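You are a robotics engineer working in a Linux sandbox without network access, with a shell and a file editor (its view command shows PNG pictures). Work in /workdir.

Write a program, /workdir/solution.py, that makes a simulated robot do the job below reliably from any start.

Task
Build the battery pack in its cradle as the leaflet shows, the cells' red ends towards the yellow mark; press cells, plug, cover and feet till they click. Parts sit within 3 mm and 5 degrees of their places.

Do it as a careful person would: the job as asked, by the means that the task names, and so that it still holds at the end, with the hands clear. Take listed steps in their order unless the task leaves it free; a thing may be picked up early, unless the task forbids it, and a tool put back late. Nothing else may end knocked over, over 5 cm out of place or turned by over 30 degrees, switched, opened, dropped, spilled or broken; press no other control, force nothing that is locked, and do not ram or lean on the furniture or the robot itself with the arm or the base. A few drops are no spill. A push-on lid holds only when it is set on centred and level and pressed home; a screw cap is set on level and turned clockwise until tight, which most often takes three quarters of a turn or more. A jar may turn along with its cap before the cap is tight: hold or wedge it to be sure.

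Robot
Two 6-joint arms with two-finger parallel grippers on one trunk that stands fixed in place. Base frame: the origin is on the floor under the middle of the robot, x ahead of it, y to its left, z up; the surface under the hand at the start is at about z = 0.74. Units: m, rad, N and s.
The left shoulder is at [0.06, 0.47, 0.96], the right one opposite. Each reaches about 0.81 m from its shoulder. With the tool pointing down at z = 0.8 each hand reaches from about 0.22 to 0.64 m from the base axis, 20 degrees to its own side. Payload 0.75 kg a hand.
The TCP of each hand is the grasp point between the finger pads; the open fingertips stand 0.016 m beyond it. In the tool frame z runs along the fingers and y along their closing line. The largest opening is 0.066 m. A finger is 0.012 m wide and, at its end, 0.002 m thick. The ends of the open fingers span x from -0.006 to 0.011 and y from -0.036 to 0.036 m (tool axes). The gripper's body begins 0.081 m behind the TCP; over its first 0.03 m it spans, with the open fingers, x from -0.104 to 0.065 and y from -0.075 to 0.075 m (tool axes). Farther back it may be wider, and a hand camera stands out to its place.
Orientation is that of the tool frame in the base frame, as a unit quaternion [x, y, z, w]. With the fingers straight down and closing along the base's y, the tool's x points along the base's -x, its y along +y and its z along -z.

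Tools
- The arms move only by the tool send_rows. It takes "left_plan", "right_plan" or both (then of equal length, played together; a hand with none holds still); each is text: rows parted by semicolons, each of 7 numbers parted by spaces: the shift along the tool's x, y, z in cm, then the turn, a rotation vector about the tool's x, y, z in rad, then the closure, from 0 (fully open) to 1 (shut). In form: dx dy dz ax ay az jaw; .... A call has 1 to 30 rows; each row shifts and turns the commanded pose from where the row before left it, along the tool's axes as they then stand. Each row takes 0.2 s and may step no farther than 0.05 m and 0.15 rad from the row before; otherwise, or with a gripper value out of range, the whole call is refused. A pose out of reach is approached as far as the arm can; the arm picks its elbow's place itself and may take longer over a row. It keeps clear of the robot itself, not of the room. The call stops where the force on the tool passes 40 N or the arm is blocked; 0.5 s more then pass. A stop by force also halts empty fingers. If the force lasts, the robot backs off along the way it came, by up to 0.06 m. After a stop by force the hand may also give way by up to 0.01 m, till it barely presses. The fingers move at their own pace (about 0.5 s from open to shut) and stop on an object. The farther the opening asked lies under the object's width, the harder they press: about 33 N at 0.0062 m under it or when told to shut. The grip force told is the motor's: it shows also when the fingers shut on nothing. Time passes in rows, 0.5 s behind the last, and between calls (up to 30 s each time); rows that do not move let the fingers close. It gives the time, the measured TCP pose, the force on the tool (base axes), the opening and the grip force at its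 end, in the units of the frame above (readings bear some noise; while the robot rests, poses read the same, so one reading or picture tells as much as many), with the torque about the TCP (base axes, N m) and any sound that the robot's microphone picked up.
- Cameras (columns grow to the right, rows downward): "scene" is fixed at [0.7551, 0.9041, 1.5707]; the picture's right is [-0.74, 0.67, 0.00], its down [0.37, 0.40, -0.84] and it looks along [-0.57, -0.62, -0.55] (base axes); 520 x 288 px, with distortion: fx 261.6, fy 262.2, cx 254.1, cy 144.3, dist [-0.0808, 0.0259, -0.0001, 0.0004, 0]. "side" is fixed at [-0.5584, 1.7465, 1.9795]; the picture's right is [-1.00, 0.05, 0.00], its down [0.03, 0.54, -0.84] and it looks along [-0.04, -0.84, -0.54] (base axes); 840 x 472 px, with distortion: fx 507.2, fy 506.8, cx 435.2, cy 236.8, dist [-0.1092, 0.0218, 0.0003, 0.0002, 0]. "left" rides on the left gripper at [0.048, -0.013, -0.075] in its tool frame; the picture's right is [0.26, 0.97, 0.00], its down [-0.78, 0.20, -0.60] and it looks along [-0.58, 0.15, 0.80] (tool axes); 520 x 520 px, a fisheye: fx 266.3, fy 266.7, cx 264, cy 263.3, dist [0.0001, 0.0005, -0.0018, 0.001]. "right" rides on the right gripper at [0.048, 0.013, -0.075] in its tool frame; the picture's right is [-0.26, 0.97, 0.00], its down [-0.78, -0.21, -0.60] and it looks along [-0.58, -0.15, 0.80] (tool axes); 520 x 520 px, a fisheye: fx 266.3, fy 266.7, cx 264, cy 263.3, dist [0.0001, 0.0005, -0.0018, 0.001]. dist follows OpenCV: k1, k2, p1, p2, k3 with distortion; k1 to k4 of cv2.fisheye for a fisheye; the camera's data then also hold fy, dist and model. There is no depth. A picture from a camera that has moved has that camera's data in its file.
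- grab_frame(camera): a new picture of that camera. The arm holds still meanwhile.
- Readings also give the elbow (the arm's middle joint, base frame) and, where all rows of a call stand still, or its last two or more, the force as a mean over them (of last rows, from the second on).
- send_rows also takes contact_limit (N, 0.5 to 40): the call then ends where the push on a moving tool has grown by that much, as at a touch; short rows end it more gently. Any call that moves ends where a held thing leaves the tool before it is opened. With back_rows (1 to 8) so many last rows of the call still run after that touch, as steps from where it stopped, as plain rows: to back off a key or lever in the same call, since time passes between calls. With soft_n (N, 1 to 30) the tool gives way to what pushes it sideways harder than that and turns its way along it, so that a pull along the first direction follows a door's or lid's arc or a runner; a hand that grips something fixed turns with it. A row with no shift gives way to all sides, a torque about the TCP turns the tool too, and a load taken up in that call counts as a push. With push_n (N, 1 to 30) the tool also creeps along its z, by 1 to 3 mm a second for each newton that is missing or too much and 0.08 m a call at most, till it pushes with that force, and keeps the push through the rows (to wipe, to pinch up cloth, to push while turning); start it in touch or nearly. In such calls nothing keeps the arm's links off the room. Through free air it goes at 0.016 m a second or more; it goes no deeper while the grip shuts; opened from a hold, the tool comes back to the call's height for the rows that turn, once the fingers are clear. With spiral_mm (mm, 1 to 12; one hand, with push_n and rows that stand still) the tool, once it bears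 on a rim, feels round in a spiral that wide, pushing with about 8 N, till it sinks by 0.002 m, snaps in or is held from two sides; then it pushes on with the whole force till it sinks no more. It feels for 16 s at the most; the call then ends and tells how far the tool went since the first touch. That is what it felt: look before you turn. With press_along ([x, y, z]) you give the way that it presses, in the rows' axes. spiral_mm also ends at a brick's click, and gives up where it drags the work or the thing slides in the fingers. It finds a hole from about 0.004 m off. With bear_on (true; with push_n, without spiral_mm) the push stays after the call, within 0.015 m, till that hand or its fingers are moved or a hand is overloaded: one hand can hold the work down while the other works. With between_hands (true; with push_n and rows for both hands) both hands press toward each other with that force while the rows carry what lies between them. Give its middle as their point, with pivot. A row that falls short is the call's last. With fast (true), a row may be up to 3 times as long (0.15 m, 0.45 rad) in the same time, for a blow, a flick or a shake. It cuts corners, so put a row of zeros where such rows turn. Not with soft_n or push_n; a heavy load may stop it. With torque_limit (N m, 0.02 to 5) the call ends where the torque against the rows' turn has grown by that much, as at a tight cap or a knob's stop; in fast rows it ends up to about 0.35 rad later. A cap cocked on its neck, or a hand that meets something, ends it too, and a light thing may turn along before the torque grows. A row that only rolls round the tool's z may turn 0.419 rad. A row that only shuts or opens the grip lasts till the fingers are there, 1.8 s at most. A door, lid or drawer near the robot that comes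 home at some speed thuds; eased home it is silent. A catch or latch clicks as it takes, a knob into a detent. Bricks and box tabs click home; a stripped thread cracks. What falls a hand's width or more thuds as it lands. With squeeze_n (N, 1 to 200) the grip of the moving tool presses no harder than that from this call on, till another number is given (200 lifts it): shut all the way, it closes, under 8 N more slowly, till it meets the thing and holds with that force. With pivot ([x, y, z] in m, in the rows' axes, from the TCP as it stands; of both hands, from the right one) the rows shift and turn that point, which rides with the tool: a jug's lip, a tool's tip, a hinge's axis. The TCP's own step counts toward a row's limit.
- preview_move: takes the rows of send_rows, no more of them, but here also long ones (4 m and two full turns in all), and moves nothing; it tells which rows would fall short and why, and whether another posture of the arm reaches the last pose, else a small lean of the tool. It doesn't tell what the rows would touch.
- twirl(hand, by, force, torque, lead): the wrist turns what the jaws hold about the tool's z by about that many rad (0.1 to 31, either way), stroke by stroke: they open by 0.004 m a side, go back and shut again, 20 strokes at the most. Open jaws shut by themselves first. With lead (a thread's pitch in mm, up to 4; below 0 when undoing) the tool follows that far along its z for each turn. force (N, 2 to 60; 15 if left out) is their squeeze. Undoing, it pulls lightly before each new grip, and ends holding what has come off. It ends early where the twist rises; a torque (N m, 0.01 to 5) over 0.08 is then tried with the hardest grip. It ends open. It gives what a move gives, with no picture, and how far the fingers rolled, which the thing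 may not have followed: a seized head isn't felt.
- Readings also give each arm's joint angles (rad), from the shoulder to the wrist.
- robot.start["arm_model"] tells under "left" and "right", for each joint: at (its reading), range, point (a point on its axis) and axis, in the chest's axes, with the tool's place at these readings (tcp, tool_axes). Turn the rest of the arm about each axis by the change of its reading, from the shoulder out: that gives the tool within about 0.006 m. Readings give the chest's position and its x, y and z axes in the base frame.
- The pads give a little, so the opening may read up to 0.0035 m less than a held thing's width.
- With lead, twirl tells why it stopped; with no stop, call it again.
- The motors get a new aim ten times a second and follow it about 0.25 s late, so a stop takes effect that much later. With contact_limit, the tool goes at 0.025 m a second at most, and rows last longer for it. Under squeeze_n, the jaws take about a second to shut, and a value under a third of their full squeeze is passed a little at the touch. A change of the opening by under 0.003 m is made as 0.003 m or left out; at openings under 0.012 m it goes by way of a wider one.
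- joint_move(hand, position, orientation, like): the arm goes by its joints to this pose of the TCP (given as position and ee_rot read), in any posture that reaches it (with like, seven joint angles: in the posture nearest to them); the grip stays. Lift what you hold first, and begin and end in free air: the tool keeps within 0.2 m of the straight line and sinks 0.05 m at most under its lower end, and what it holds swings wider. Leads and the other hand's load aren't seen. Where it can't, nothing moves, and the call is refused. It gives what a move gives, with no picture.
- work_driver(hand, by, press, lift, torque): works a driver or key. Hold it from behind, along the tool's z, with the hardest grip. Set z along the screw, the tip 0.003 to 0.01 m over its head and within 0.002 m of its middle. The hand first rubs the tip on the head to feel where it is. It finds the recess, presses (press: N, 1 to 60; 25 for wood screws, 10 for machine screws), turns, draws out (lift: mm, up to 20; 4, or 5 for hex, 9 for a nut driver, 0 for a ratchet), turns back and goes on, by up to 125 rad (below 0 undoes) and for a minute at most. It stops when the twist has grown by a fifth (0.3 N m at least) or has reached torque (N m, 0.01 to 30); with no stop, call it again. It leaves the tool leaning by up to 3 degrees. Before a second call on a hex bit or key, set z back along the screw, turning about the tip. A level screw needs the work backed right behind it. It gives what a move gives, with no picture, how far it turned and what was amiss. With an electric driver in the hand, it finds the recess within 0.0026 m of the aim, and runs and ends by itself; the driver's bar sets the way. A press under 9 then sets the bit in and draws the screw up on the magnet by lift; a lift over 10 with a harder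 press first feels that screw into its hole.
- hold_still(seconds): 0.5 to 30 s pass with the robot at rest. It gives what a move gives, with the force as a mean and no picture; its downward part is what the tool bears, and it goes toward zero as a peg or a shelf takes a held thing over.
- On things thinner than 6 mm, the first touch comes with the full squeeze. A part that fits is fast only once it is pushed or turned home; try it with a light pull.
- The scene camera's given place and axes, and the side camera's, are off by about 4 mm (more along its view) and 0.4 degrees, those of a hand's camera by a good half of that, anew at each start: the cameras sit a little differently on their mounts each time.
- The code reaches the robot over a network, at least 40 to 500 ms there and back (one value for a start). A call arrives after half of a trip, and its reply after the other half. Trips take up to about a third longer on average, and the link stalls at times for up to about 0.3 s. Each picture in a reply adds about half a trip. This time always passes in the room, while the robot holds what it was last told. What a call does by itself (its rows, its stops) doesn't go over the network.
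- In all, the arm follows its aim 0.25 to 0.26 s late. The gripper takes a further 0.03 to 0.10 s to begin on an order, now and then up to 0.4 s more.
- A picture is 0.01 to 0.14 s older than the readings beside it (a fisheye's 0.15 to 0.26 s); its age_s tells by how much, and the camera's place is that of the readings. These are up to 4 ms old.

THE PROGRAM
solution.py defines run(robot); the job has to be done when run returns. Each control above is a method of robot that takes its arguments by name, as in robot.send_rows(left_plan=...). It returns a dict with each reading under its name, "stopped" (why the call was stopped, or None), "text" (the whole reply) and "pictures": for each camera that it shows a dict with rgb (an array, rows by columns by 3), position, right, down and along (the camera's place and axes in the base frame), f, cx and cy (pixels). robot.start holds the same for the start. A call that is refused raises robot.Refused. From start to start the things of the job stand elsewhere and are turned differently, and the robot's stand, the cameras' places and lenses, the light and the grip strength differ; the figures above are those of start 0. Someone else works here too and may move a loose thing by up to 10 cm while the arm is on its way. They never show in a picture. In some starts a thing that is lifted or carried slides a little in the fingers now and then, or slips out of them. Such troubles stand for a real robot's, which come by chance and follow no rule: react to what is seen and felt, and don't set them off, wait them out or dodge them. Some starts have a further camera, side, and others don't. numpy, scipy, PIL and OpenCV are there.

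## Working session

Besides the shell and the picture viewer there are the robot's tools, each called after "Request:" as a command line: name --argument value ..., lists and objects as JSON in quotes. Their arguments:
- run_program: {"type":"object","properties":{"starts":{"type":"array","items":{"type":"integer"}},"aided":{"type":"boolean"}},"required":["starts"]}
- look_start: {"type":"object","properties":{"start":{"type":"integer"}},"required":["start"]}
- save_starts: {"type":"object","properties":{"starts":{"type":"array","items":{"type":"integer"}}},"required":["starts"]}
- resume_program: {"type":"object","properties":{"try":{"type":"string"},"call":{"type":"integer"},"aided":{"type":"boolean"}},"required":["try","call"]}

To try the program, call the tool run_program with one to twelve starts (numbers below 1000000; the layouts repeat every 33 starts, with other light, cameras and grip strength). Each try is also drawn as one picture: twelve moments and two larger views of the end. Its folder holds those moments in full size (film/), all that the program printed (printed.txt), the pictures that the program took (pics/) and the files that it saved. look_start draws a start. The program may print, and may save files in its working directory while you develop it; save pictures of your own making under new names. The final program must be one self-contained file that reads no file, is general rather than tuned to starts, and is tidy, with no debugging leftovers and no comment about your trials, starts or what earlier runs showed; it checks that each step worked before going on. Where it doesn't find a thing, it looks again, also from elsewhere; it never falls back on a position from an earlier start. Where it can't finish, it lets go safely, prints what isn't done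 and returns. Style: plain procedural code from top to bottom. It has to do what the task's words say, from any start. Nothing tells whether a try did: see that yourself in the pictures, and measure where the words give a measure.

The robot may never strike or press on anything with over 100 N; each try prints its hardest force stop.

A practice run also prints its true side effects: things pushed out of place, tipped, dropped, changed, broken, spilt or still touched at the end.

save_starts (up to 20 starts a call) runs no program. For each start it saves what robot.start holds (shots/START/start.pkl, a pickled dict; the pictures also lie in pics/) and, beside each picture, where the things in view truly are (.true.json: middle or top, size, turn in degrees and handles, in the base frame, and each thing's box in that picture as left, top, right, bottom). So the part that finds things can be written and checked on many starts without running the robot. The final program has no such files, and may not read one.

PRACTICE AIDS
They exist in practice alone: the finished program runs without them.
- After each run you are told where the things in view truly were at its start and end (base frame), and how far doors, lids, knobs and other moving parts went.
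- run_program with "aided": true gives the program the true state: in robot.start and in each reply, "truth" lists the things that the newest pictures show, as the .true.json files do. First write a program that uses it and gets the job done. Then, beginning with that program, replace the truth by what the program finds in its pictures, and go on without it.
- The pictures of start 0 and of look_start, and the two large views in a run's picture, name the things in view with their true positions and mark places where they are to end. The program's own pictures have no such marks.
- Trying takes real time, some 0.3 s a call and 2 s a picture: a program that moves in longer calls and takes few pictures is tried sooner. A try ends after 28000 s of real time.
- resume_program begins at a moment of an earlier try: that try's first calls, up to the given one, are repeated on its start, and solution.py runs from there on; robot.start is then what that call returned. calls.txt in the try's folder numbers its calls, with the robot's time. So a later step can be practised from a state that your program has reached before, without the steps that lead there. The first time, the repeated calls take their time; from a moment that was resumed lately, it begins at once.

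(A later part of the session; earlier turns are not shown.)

```bash
cd /workdir; cat off.py show.py; cat src/d_calib.py
```

```text
from lib import *
import lib, pickle, glob
from tools_view import save, grid
np.set_printoptions(linewidth=200, suppress=True, precision=2)
def load_run(path, prepare=True):
    d = pickle.load(open(path + '/log.pkl', 'rb'))
    S.clear(); S.update(d['S'])
    files = [f for f in sorted(glob.glob(path + '/pics/*.png'), key=lambda f: int(f.split('/')[-1].split('_')[0])) if ('left' in f or 'right' in f) and '/000_' not in f]
    for p, f in zip(d['pics'], files[-len(d['pics']):]):
        if 'rgb' not in p: p['rgb'] = cv2.imread(f)[..., ::-1].copy()
    for p in d['pics'] if prepare else ():
        p['smooth'] = cv2.GaussianBlur(p['rgb'].astype(np.float32), (0, 0), 0.7)
        p['free'] = free_view(p)
    return d
def gam(im, g=0.5):
    return (255 * (np.clip(im, 0, 255) / 255.0) ** g).astype(np.uint8)
def ortho(p, frame, hx, hy, step, g=1.0, ticks=10, gain=1.0):
    """hx, hy, step in mm; y is up"""
    x, y = np.meshgrid(np.arange(-hx, hx + 1e-9, step), np.arange(hy, -hy - 1e-9, -step))
    at = pixels(p, apply(inv(eye(p)) @ frame, np.dstack([x, y, 0 * x]) * MM)).astype(np.float32)
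    im = gam(cv2.remap(p['rgb'], at, None, cv2.INTER_CUBIC) * gain, g)
    if ticks:
        for t in np.arange(-(hx // ticks) * ticks, hx + 1e-9, ticks):
            u = int(round((t + hx) / step)); cv2.line(im, (u, 0), (u, 14 if t == 0 else 6), (255, 0, 0), 1); cv2.line(im, (u, im.shape[0] - 7), (u, im.shape[0]), (255, 0, 0), 1)
        for t in np.arange(-(hy // ticks) * ticks, hy + 1e-9, ticks):
            v = int(round((hy - t) / step)); cv2.line(im, (0, v), (14 if t == 0 else 6, v), (255, 0, 0), 1); cv2.line(im, (im.shape[1] - 7, v), (im.shape[1], v), (255, 0, 0), 1)
    return im
def overlay(p, X, outline, scale=2, g=1.0, crop=None, agree=None, im=None):
    im = cv2.resize(gam(p['rgb'], g), None, fx=scale, fy=scale, interpolation=cv2.INTER_CUBIC) if im is None else im
    at = (pixels(p, apply(inv(eye(p)) @ X, outline[:, :3])) + 0.5) * scale - 0.5
    for i, a in enumerate(at):
        c = (0, 255, 255) if agree is None or agree[i] else (255, 0, 255)
        cv2.circle(im, (int(a[0] * 16), int(a[1] * 16)), 12, c, -1, cv2.LINE_AA, 4)
    if crop:
        c = at.mean(0).astype(int); h = crop * scale // 2
        im = np.pad(im, ((h, h), (h, h), (0, 0)))[max(c[1], 0):max(c[1], 0) + 2 * h, max(c[0], 0):max(c[0], 0) + 2 * h]
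    return im
def bundle(P, make, params, X, sig_p=2.0, tie=(0.5 * MM, 0.15 * DEG), rounds=(8, 6, 4, 3, 2, 2, 2), common=(0.02, 0.02, 0.002, 0.02, 0.02, 0.1), any_sign=False, least=3.0, boxes=lambda X: ()):
    """make(params dict, viewer) -> outline. Returns params, common pose, per-picture poses"""
    names = list(params); v = np.array([params[n] for n in names], float); v0 = v.copy(); X0 = X.copy()
    n = len(v); E = np.zeros((len(P), 6))
    sp = np.array([sig_p[k] for k in names]) if isinstance(sig_p, dict) else np.full(n, sig_p)
    for radius in rounds:
        N = n + 6 + 6 * len(P)
        pr = np.r_[sp, common, np.tile([tie[0]] * 3 + [tie[1]] * 3, len(P))] ** -2.0
        H = np.diag(pr); g = pr * np.r_[v - v0, untwist(inv(X0) @ X), E.ravel()]; res = []
        for i, p in enumerate(P):
            Xi = X @ twist(E[i]); cam = eye(p); M = inv(cam) @ Xi; viewer = apply(inv(Xi), cam[:3, 3])
            o = make(dict(zip(names, v)), viewer)
            keep = ~hidden(apply(Xi, o[:, :3]), cam[:3, 3], boxes(Xi))
            found, normal, st, iv = find_edges(p, M, o, radius)
            f = lambda pts: ((pixels(p, pts) - found) * normal).sum(1)
            pts = apply(M, o[:, :3]); miss = f(pts)
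            slope = np.stack([f(pts + d * 1e-5) - miss for d in M[:3, :3].T], 1) / 1e-5
            J = np.zeros((len(o), N)); Jp = np.hstack([slope, np.cross(o[:, :3], slope)])
            J[:, n:n + 6] = Jp; J[:, n + 6 + 6 * i:n + 12 + 6 * i] = Jp
            for k in range(n):
                for dlt in (1e-3, -1e-3):
                    w = v.copy(); w[k] += dlt; o2 = make(dict(zip(names, w)), viewer)
                    if o2.shape == o.shape: J[:, k] = (f(apply(M, o2[:, :3])) - miss) / dlt; break
            w = keep * iv * np.clip(st / least - 1, 0, 1) / (1 + (miss / (0.3 * radius)) ** 2) ** 2 / (0.45 * radius) ** 2
            H += J.T @ (J * w[:, None]); g += J.T @ (w * miss); res += list(miss[(w > 0) & (np.abs(miss) < 2)])
        st = -np.linalg.solve(H, g); v = v + st[:n]; X = X @ twist(st[n:n + 6]); E += st[n + 6:].reshape(-1, 6)
    sd = np.sqrt(np.diag(np.linalg.inv(H)))[:n]
    print({k: f'{a:.2f}±{b:.2f}' for k, a, b in zip(names, v, sd)}, 'rms', round(float(np.std(res)), 2), len(res), 'pose', X[:3, 3] * 1000, rotvec(X[:3, :3]) / DEG)
    print('scatter', E.std(0) * np.r_[[1000] * 3, [1 / DEG] * 3])
    return dict(zip(names, v)), X, [X @ twist(e) for e in E]
def stack(P, Xs, frame, hx, hy, step, near=60, g=0.6, gain=1.5, ticks=5):
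    acc = 0; ws = 1e-9
    x, y = np.meshgrid(np.arange(-hx, hx + 1e-9, step), np.arange(hy, -hy - 1e-9, -step))
    for p, X in zip(P, Xs):
        L = apply(frame, np.dstack([x, y, 0 * x]) * MM); v = apply(inv(X), eye(p)[:3, 3])
        at = pixels(p, apply(inv(eye(p)) @ X, L)).astype(np.float32)
        w = cv2.remap(p['free'], at, None, cv2.INTER_LINEAR) * np.exp(-(np.linalg.norm(L[..., :2] - v[:2], axis=-1) / MM / near) ** 4)
        acc = acc + cv2.remap(p['rgb'].astype(np.float32), at, None, cv2.INTER_CUBIC) * w[..., None]; ws = ws + w
    im = gam(acc / ws[..., None] * gain, g)
    for t in np.arange(-(hx // ticks) * ticks, hx + 1e-9, ticks):
        u = int(round((t + hx) / step)); cv2.line(im, (u, 0), (u, 14 if t == 0 else 6), (255, 0, 0), 1); cv2.line(im, (u, im.shape[0] - 7), (u, im.shape[0]), (255, 0, 0), 1)
    for t in np.arange(-(hy // ticks) * ticks, hy + 1e-9, ticks):
        v = int(round((hy - t) / step)); cv2.line(im, (0, v), (14 if t == 0 else 6, v), (255, 0, 0), 1); cv2.line(im, (im.shape[1] - 7, v), (im.shape[1], v), (255, 0, 0), 1)
    return im
def plot(series, w=480, h=260, title='', dots=False, ylim=None):
    im = np.full((h, w, 3), 255, np.uint8)
    xs = np.concatenate([s[0] for s in series]); ys = np.concatenate([s[1] for s in series])
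    x0, x1 = xs.min(), xs.max(); y0, y1 = ylim or (ys.min(), ys.max())
    f = lambda x, y: (int(30 + (x - x0) / (x1 - x0 + 1e-9) * (w - 40)), int(h - 15 - (y - y0) / (y1 - y0 + 1e-9) * (h - 35)))
    if y0 < 0 < y1: cv2.line(im, f(x0, 0), f(x1, 0), (200, 200, 200))
    if x0 < 0 < x1: cv2.line(im, f(0, y0), f(0, y1), (200, 200, 200))
    for (x, y), c in zip(series, [(0, 0, 0), (220, 0, 0), (0, 0, 230), (0, 160, 0), (200, 0, 200), (0, 170, 170)] * 3):
        pts = [f(a, b) for a, b in zip(x, y)]
        if dots:
            for p in pts: cv2.circle(im, p, 2, c, -1)
        else: cv2.polylines(im, [np.int32(pts)], False, c, 1, cv2.LINE_AA)
    cv2.putText(im, f'{title} y {y0:.1f}..{y1:.1f} x {x0:.1f}..{x1:.1f}', (30, 12), 0, 0.42, (0, 0, 0))
    return im
"""./py show.py run idx[,idx..] [scale] [cols] : pictures with the fits drawn"""
from off import *
import sys
def pic_with_fits(d, i, scale=1.0, g=0.7, fits=True):
    p = d['pics'][i]
    im = cv2.resize(gam(p['rgb'], g), None, fx=scale, fy=scale, interpolation=cv2.INTER_CUBIC)
    for f in d['fits'] if fits else ():
        if f['pics'] == [i] and f.get('outline') is not None:
            X = f['pose']; cam = eye(p); o = f['outline'].astype(float)
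            o = o[~hidden(apply(X, o[:, :3]), cam[:3, 3], f['boxes'])]
            if len(o) < 2: continue
            found, normal, st, free = find_edges(p, inv(cam) @ X, o, 2)
            miss = ((pixels(p, apply(inv(cam) @ X, o[:, :3])) - found) * normal).sum(1)
            im = overlay(p, X, o[free], scale, im=im, agree=((st > 3) & (abs(miss) < 1))[free])
    cv2.putText(im, str(i), (5, 20), 0, 0.7, (255, 255, 0), 2)
    return im
if __name__ == '__main__':
    d = load_run(sys.argv[1]); sc = float(sys.argv[3]) if len(sys.argv) > 3 else 1.0
    ims = [pic_with_fits(d, abs(int(i)), sc, fits=not i.startswith('-'))[:int(430 * sc)] for i in sys.argv[2].split(',')]
    save('a', grid(ims, int(sys.argv[4]) if len(sys.argv) > 4 else 3))


# ---------------------------------------------------------------- calibration

LANDMARKS = {'holder': TABLE, 'shell': TABLE, 'cover': TABLE, 'cradle': CRADLE_TOP}  # with the height of each


def fit_mount(picture):
    """Measures how the camera sits on the hand from the open fingers' silhouettes."""
    hand = picture['hand']
    mirror = np.array([1, -SIDE[hand], 1])
    outline = np.vstack([edge(a * mirror, b * mirror, out * mirror, DARK, 2, 0.5) for a, b, out in FINGER_EDGES])
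    whole = dict(picture, free=np.ones_like(picture['free']))
    camera = eye(picture)
    result = fit([whole], lambda viewer: outline, camera @ inv(mount(hand)), [0.003] * 3 + [0.004] * 3,
                 radii=(14, 9, 5, 3, 2, 2))
    if result['share'] > 0.5:
        note = inv(camera) @ result['pose'], loosened(result['info'], 0.2 * MM, 0.1 * DEG)
        S['sightings'][hand, tuple(joints(hand, picture['tool'])), None] = note


def loosened(info, length, angle):
    """The information that is left if a random shift and turn of that size come on top."""
    return info @ np.linalg.inv(np.eye(6) + np.diag([length ** 2] * 3 + [angle ** 2] * 3) @ info)


def carried_over(X, origin):
    """Turns a twist about origin, in base axes, into one of the pose X in its own axes."""
    R = X[:3, :3].T
    return np.block([[R, R @ np.cross(X[:3, 3] - origin, np.eye(3))], [np.zeros((3, 3)), R]])


def calibrate():
    """Joint offsets, camera mounts and the landmarks' poses that best explain all sightings."""
    marks = S['marks']
    spread = np.r_[[1 * DEG, 0.7 * DEG, 0.7 * DEG, 2.5 * DEG, 2.5 * DEG, 2.5 * DEG, *[2.2 * MM] * 3, *[0.25 * DEG] * 3] * 2,
                   [1, 1, 1 * MM, 1] * len(marks)]
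    for _ in range(5):
        now = np.concatenate([S[key][hand] for hand in HANDS for key in ('offsets', 'mount')]
                             + [(0, 0, X[2, 3] - LANDMARKS[kind], 0) for kind, X in marks.items()])
        H, g = np.diag(spread ** -2.0), now / spread ** 2
        for (hand, q, kind), (seen, info) in S['sightings'].items():
            first = 12 * HANDS.index(hand)
            J = np.zeros((6, len(now)))
            frame, arm = forward(hand, q + S['offsets'][hand]) if kind else (np.eye(4), None)
            X = marks.get(kind, np.eye(4))
            camera = frame @ mount(hand)
            J[:, first + 6:first + 12] = -carried_over(X, camera[:3, 3]) @ np.kron(np.eye(2), camera[:3, :3])
            if kind:
                J[:, first:first + 6] = -carried_over(X, frame[:3, 3]) @ arm
                J[:, 24 + 4 * list(marks).index(kind):][:, :4] = np.eye(6)[:, [0, 1, 2, 5]]
            miss = untwist(inv(camera @ seen) @ X)
            weight = info / (1 + miss @ info @ miss / 25)
            H, g = H + J.T @ weight @ J, g + J.T @ weight @ miss
        step = -np.linalg.solve(H, g)
        for first, hand in zip((0, 12), HANDS):
            S['offsets'][hand] = S['offsets'][hand] + step[first:first + 6]
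            S['mount'][hand] = S['mount'][hand] + step[first + 6:first + 12]
        for kind, change in zip(marks, step[24:].reshape(-1, 4)):
            marks[kind] = marks[kind] @ lying(*change)


def note_sighting(picture, kind, result):
    """Keeps a good fit of a landmark for the calibration; tells whether it was one."""
    if result['count'] < 50 or result['share'] < (0.82 if kind == 'cradle' else 0.75):
        return False
    X, info = result['pose'], loosened(result['info'], 0.3 * MM, 0.08 * DEG) * (0.1 if kind == 'shell' else 1)
    mark = S['marks'].setdefault(kind, lying(*X[:2, 3], LANDMARKS[kind], yaw_of(X)))
    if mark[:3, 0] @ X[:3, 0] < 0 and kind != 'shell':
        flip = np.diag([-1, -1, 1] * 2)
        X, info = X @ pose(rz(np.pi)), flip @ info @ flip
    if np.linalg.norm(mark[:3, 3] - X[:3, 3]) > 0.08 or mark[:3, 0] @ X[:3, 0] < 0.97:
        return False
    S['sightings'][picture['hand'], tuple(joints(picture['hand'], picture['tool'])), kind] = inv(eye(picture)) @ X, info
    calibrate()
    return True


def past_cells(picture):
    """The picture without the cells, which may lie across the edges of anything."""
    cells = np.uint8(layers(picture)['green'] + layers(picture)['red'] > 0.5)
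    return dict(picture, free=picture['free'] * (1 - cv2.dilate(cells, np.ones((7, 7), np.uint8))))


def search_landmark(pictures, kind):
    """Looks for the landmark anywhere in the pictures of one hand."""
    taken = [{'kind': other, 'pose': X} for other, X in S['marks'].items() if other != kind]
    for score, X in candidates(pictures, kind, BENCH_MIDDLE, BENCH_HALF, taken, 2):
        for picture in best_views(pictures, X[:3, 3], 2) if score > LEAST_SCORE[kind] else ():
            start, spread = shift(z=LANDMARKS[kind] - TABLE) @ X, [0.02, 0.02, 0.015, 4 * DEG, 4 * DEG, 10 * DEG]
            results = [fit([past_cells(picture)], SHAPES[kind], start, spread, radii=(*wide, 7, 5, 3, 2, 2)) for wide in ((9,), (24, 18, 14, 10))]
            if note_sighting(picture, kind, max(results, key=lambda result: result['count'])):
                return


def track_landmarks(picture):
    """Fits the landmarks near where the calibration expects them."""
    picture = past_cells(picture)
    for kind in S['marks']:
        for doubt in (0.004, 0.01):
            start = scan(picture, SHAPES[kind], S['marks'][kind], 2 * doubt, 6 * doubt)
            if note_sighting(picture, kind, fit([picture], SHAPES[kind], start, [doubt] * 3 + [4 * doubt] * 3)):
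                break


def view_pose(hand, point, distance, yaw, least_tilt=0):
    """A pose from which the camera sees the point past the fingertips, leaning no more than needed."""
    outward = unit(np.r_[point[:2] - shoulder(hand)[:2], 0])
    for tilt in np.arange(least_tilt, 60, 4) * DEG:
        R = rot(np.cross(outward, [0, 0, 1]) * tilt) @ rz(yaw) @ DOWN
        M = pose(R, point - R @ (MOUNT[hand][:3, 3] + distance * unit(np.array([-0.2, 0.05 * SIDE[hand], 1]))))
        if in_reach(hand, M):
            break
    return M


def swoop(hand, goal):
    """Goes to the pose by way of a safe height, for use while the bench is not yet mapped."""
    high = lambda M: pulled_in(hand, shift(z=max(0.94 - M[2, 3], 0)) @ M, 0.006)
    move(hand, high(tool(hand)), high(goal), goal)


def rest_pose(hand):
    return pose(DOWN, (0.27, 0.44 * SIDE[hand], 0.98))


def overview():
    """Eight pictures that cover the bench."""
    pictures = []
    for x, left_y, right_y in ((0.36, 0.24, -0.17), (0.36, 0.02, -0.42), (0.58, 0.02, -0.40), (0.58, 0.22, -0.17)):
        move_both({hand: [view_pose(hand, np.array([x, y, TABLE]), 0.32, -0.26 * SIDE[hand])]
                   for hand, y in zip(HANDS, (left_y, right_y))})
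        pictures += [look(hand) for hand in HANDS]
    return pictures


def towards_mark(pictures, X):
    """The cradle's pose with x towards the yellow mark, which a cell may hide."""
    ends = [X, X @ pose(rz(np.pi))]
    maps = [evidence(pictures, apply(end, plane((0.131, 0), (0.003, 0.02), 0, MM)), ('yellow', 'green', 'red'))[0] for end in ends]
    return ends[np.argmax([(8 * one['yellow'] + one['green'] + one['red']).mean() for one in maps])]


def find_cradle(pictures):
    """Calibrates both arms on the big things and finds the cradle; tells whether that has worked."""
    for picture in pictures[:6]:
        fit_mount(picture)
    calibrate()
    for kind in LANDMARKS:
        for hand in HANDS:
            search_landmark([picture for picture in pictures if picture['hand'] == hand], kind)
    for hand, y in (('left', 0.0), ('right', 0.0), ('left', 0.15), ('right', -0.15)):
        if 'cradle' not in S['marks'] or not any(one[0] == hand and one[2] for one in S['sightings']):
            swoop(OTHER[hand], rest_pose(OTHER[hand]))
            swoop(hand, view_pose(hand, np.array([0.47, y, TABLE]), 0.32, -1.2 * SIDE[hand]))
            picture = look(hand)
            for kind in LANDMARKS:
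                search_landmark([picture], kind)
    if 'cradle' not in S['marks']:
        return False
    for picture in pictures:
        track_landmarks(picture)
    close = []
    for hand in HANDS:  # near views, with the wrist turned both ways
        swoop(OTHER[hand], rest_pose(OTHER[hand]))
        for yaw, tilt in ((-90, 24), (90, 12)):
            point = S['marks']['cradle'][:3, 3] + [0, 0.04 * SIDE[hand], 0]
            swoop(hand, view_pose(hand, point, 0.21, (yaw - 25) * SIDE[hand] * DEG, tilt))
            close.append(look(hand))
            track_landmarks(close[-1])
    S['cradle'] = towards_mark(pictures + close, S['marks']['cradle'])
    return True
```

```bash
cd /workdir; grep -n "|9[2-9]\]\||10[0-4]\]" runs/030_start106/notes.txt | cut -c1-190; echo; grep -n "|8[5-9]\]\||9[0-1]\]" runs/029_start56/notes.txt | cut -c1-190
```

```text
241:[730|92]  grip True [-0.   0.1 -0.1  0.   0.5  0. ] [(52, 1.0), (51, 0.98)] w 16.9
242:[730|92]  station [-1.   0.   0.9  0.  -0.1  0. ] play [-0.7  0.   0.1] [(98, 0.98), (69, 0.93)]
243:[732|92]  settle [ 1.9  1.3 -0.9] [ 0.2 -0.5  0. ]
244:[732|93]  grip True [-0.  -0.2  0.1  0.   0.2 -0.1] [(46, 0.9), (49, 0.96)] w 16.9
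245:[732|93]  station [-0.9 -0.2 -1.   0.1 -0.1 -0. ] play [-0.5 -0.1 -0. ] [(96, 1.0), (69, 0.91)]
246:[733|93]  settle [-0.1  0.2  2.7] [-0.1  0.2  0. ]
247:[736|93]   push 3 [-0.3 -0.3  7.3] 4.3
248:[737|93]   push 8 [-1.   0.4  6.5] 11.9
249:[739|93]   push 14 [-1.   0.5  6.4] 17.9
250:[740|93]   push 20 [-1.3  0.7  5.7] 23.8
251:[757|93]   SAID the right tool went since the first touch: [0.0013, 0.0025, 0.0001]
252:[757|93] ANCHOR right [484.2  15.9 769.9]
253:[758|93]   push spiral [-3.4  1.6  5.8] 0
254:[759|93]   push 3 [-3.4  1.5  5.7] 8.1
255:[760|93]   push 8 [-3.6  1.6  5.1] 13.7
256:[762|93]   push 14 [-3.5  1.5  5. ] 16.0
257:[763|93]   push 20 [-3.5  1.5  4.8] 19.9
258:[765|93] LOWER False clicks 0
259:[765|94]  grip True [ 1.7  0.1  1.1  0.   7.  -0.5] [(24, 0.47), (43, 0.86)] w 16.9
260:[765|94]  station [-0.6 -1.4  1.2  0.   0.   0.4] play [-0.5 -0.9  0.3] [(85, 0.89), (88, 0.99)]
261:[771|94]  settle [-1.3 -5.  -1.5] [-0.6  0.5 -0.4]
262:[771|95]  grip True [-0.   0.2 -0.6  0.   0.6  0.6] [(40, 0.78), (47, 0.92)] w 16.9
263:[771|95]  station [-0.1  0.1  1.2  0.  -0.  -0.1] play [0. 0. 0.] [(90, 0.88), (30, 0.34)]
264:[776|95]  settle [-3.4 -2.2  0.3] [0.  0.1 0.1]
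265:[780|95]   push 3 [-0.3 -4.6  9.6] 10.0
266:[781|95]   push 8 [-0.6 -4.4  8.6] 13.1
267:[798|95]   SAID the right tool went since the first touch: [0.0003, 0.0005, -0.002]
268:[798|95] ANCHOR right [476.5  15.4 773.2]
269:[799|95]   push spiral [-1.3 -4.5  7.4] 0
270:[800|95]   SAID heard: snap
271:[800|95]   push 3 [-1.8 -3.6  6.3] 10.1
272:[800|95] LOWER True clicks 1
273:[804|96]  station [-0.2  0.1  1.4  0.  -0.1 -0. ] play [0. 0. 0.] [(161, 0.95), (69, 0.36)]
274:[804|96] PUT cell True
275:[804|96] PLAN board right seat0 cost 0.8 lean 6 6 from [377.  -53.9 745.3] to [494.3 -50.1 747.7]
276:[811|97]  track True [ 0.7 -0.2 -0.2 -0.9 -0.   0.1] 129 0.91
277:[813|97]  settle [-1.8 -0.  -4.9] [-0.5  0.6 -0.3]
278:[813|98]  track True [-0.3  0.5  0.1  0.1 -0.  -0.2] 91 0.64
279:[814|98]  settle [-0.9  0.2 -1.1] [-0.1 -0.2  0. ]
280:[815|98]  settle [-0.7  0.4 -0.5] [-0.1  0.   0. ]
281:[818|99]  grip True [ 0.8  0.   0.  -0.5  0.4 -0.2] [(39, 0.75), (38, 0.72), (43, 0.83)] w 0.4
282:[818|99] TAKE True [-20.   -0.2  12.2 -11.5  -0.2  14.5]
283:[821|100]  grip True [ 0.1 -0.1 -0.  -0.7 -0.1  0.1] [(27, 0.52), (42, 0.81), (28, 0.54)] w 0.4
284:[821|100]  station [ 0.   0.3  0.6  0.  -0.   0. ] play [0. 0. 0.] [(67, 1.0), (29, 0.35)]
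285:[822|100]  settle [-0.2 -0.8 -0.6] [-0.1  0.2  0.3]
286:[822|101]  grip True [-0.1 -0.1  0.1  0.5  0.1  0.1] [(39, 0.75), (33, 0.63), (36, 0.71)] w 0.4
287:[822|101]  station [ 0.   0.1  0.6  0.  -0.   0.1] play [0. 0. 0.] [(61, 1.0), (25, 0.34)]
288:[824|101]  settle [0.2 0.4 0.7] [-0.  -0.  -0.1]
289:[828|101]   push 3 [-0.7  0.9  9.8] 13.3
290:[829|101]   push 8 [-0.9  1.   9.6] 16.9
291:[836|101]   FELT stopped in row 2 (right hand): it sank and bears again, or is held from two sides; the commanded pose is now the measured one
292:[836|101]   SAID the right tool went since the first touch: [-0.0024, -0.0009, -0.0053]
293:[836|101] ANCHOR right [492.6 -63.9 782.4]
294:[837|101]   push spiral [ 0.4 -2.3  5.8] 0
295:[839|101]   push 3 [-0.  -2.   4.3] 11.4
296:[840|101]   push 8 [-0.2 -1.7  4. ] 17.6
297:[842|101]  settle [-0.8 -0.4 -0.1] [-0.  -0.1  0.4]
298:[842|101] LOWER True clicks 0
299:[847|102]  station [-0.1 -2.1  1.2  0.   0.   0.3] play [ 0.1 -2.1  0.3] [(132, 0.96), (152, 0.95)]
300:[847|102]  offset [ 0.7  3.9 -0.   1.5  0.1 -0.3] 100 0.70
301:[847|102] HOME True False
302:[847|102] PUT board False
303:[847|102] PLAN board right seat0 cost 5.7 lean 6 6 from [496.1 -51.  747.7] to [492.2 -50.2 747.7]
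304:[849|103]  track True [ 0.1  0.5 -0.1  0.3  0.  -0.1] 89 0.63
305:[850|103]  settle [-2.6 -1.7 -4.8] [-0.7  0.7  0.1]
306:[850|104]  track False [-0.4  1.3 -0.   0.2  0.1 -0.4] 56 0.39

131:[517|85]  grip True [-0.3 -0.   3.  -0.   3.1  0. ] [(33, 0.66), (46, 0.98)] w 17.0
132:[517|85] TAKE True [-14.5   0.   -2.8  -6.1   0.   -5.6]
133:[520|86]  grip True [-0.   0.1  0.2 -0.   0.2 -0.2] [(42, 0.89), (41, 0.87)] w 17.0
134:[520|86]  station [ 0.  -1.4  0.2  0.   0.1  0.1] play [ 0.1 -1.1  0.1] [(101, 0.97), (128, 0.96)]
135:[521|86]  settle [ 0.6 -0.3  2.7] [-0.  -0.1  0. ]
136:[521|87]  grip True [-0.   0.   0.2  0.   0.2  0.3] [(38, 0.79), (35, 0.74)] w 17.0
137:[521|87]  station [-0.1 -0.6 -0.5  0.1  0.   0.1] play [ 0.  -0.1 -0. ] [(96, 1.0), (128, 0.97)]
138:[522|87]  settle [ 0.4 -0.3  0.8] [ 0.1 -0.2  0.2]
139:[525|87]   push 3 [-2.1  2.4  5.9] 7.3
140:[527|87]   push 8 [-2.1  2.5  5.7] 14.8
141:[528|87]   push 14 [-2.1  2.5  5.5] 22.2
142:[530|87]   push 20 [-2.   2.5  5.5] 28.7
143:[546|87]   SAID the right tool went since the first touch: [0.0003, 0.0001, -0.0001]
144:[546|87] ANCHOR right [511.1 -59.3 770.5]
145:[547|87]   push spiral [-1.5  2.4  5.5] 0
146:[549|87]   push 3 [-1.7  2.5  5.3] 8.1
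147:[550|87]   push 8 [-1.7  2.5  5.2] 15.3
148:[551|87]   push 14 [-1.7  2.5  5.2] 19.8
149:[553|87]   push 20 [-1.6  2.5  5.1] 25.1
150:[553|87] LOWER True clicks 0
151:[558|88]  station [-0.3  0.2  0.7 -0.1 -0.1  0.2] play [0. 0. 0.] [(156, 0.91), (19, 0.09)]
152:[558|88]  offset None 4 0.05
```

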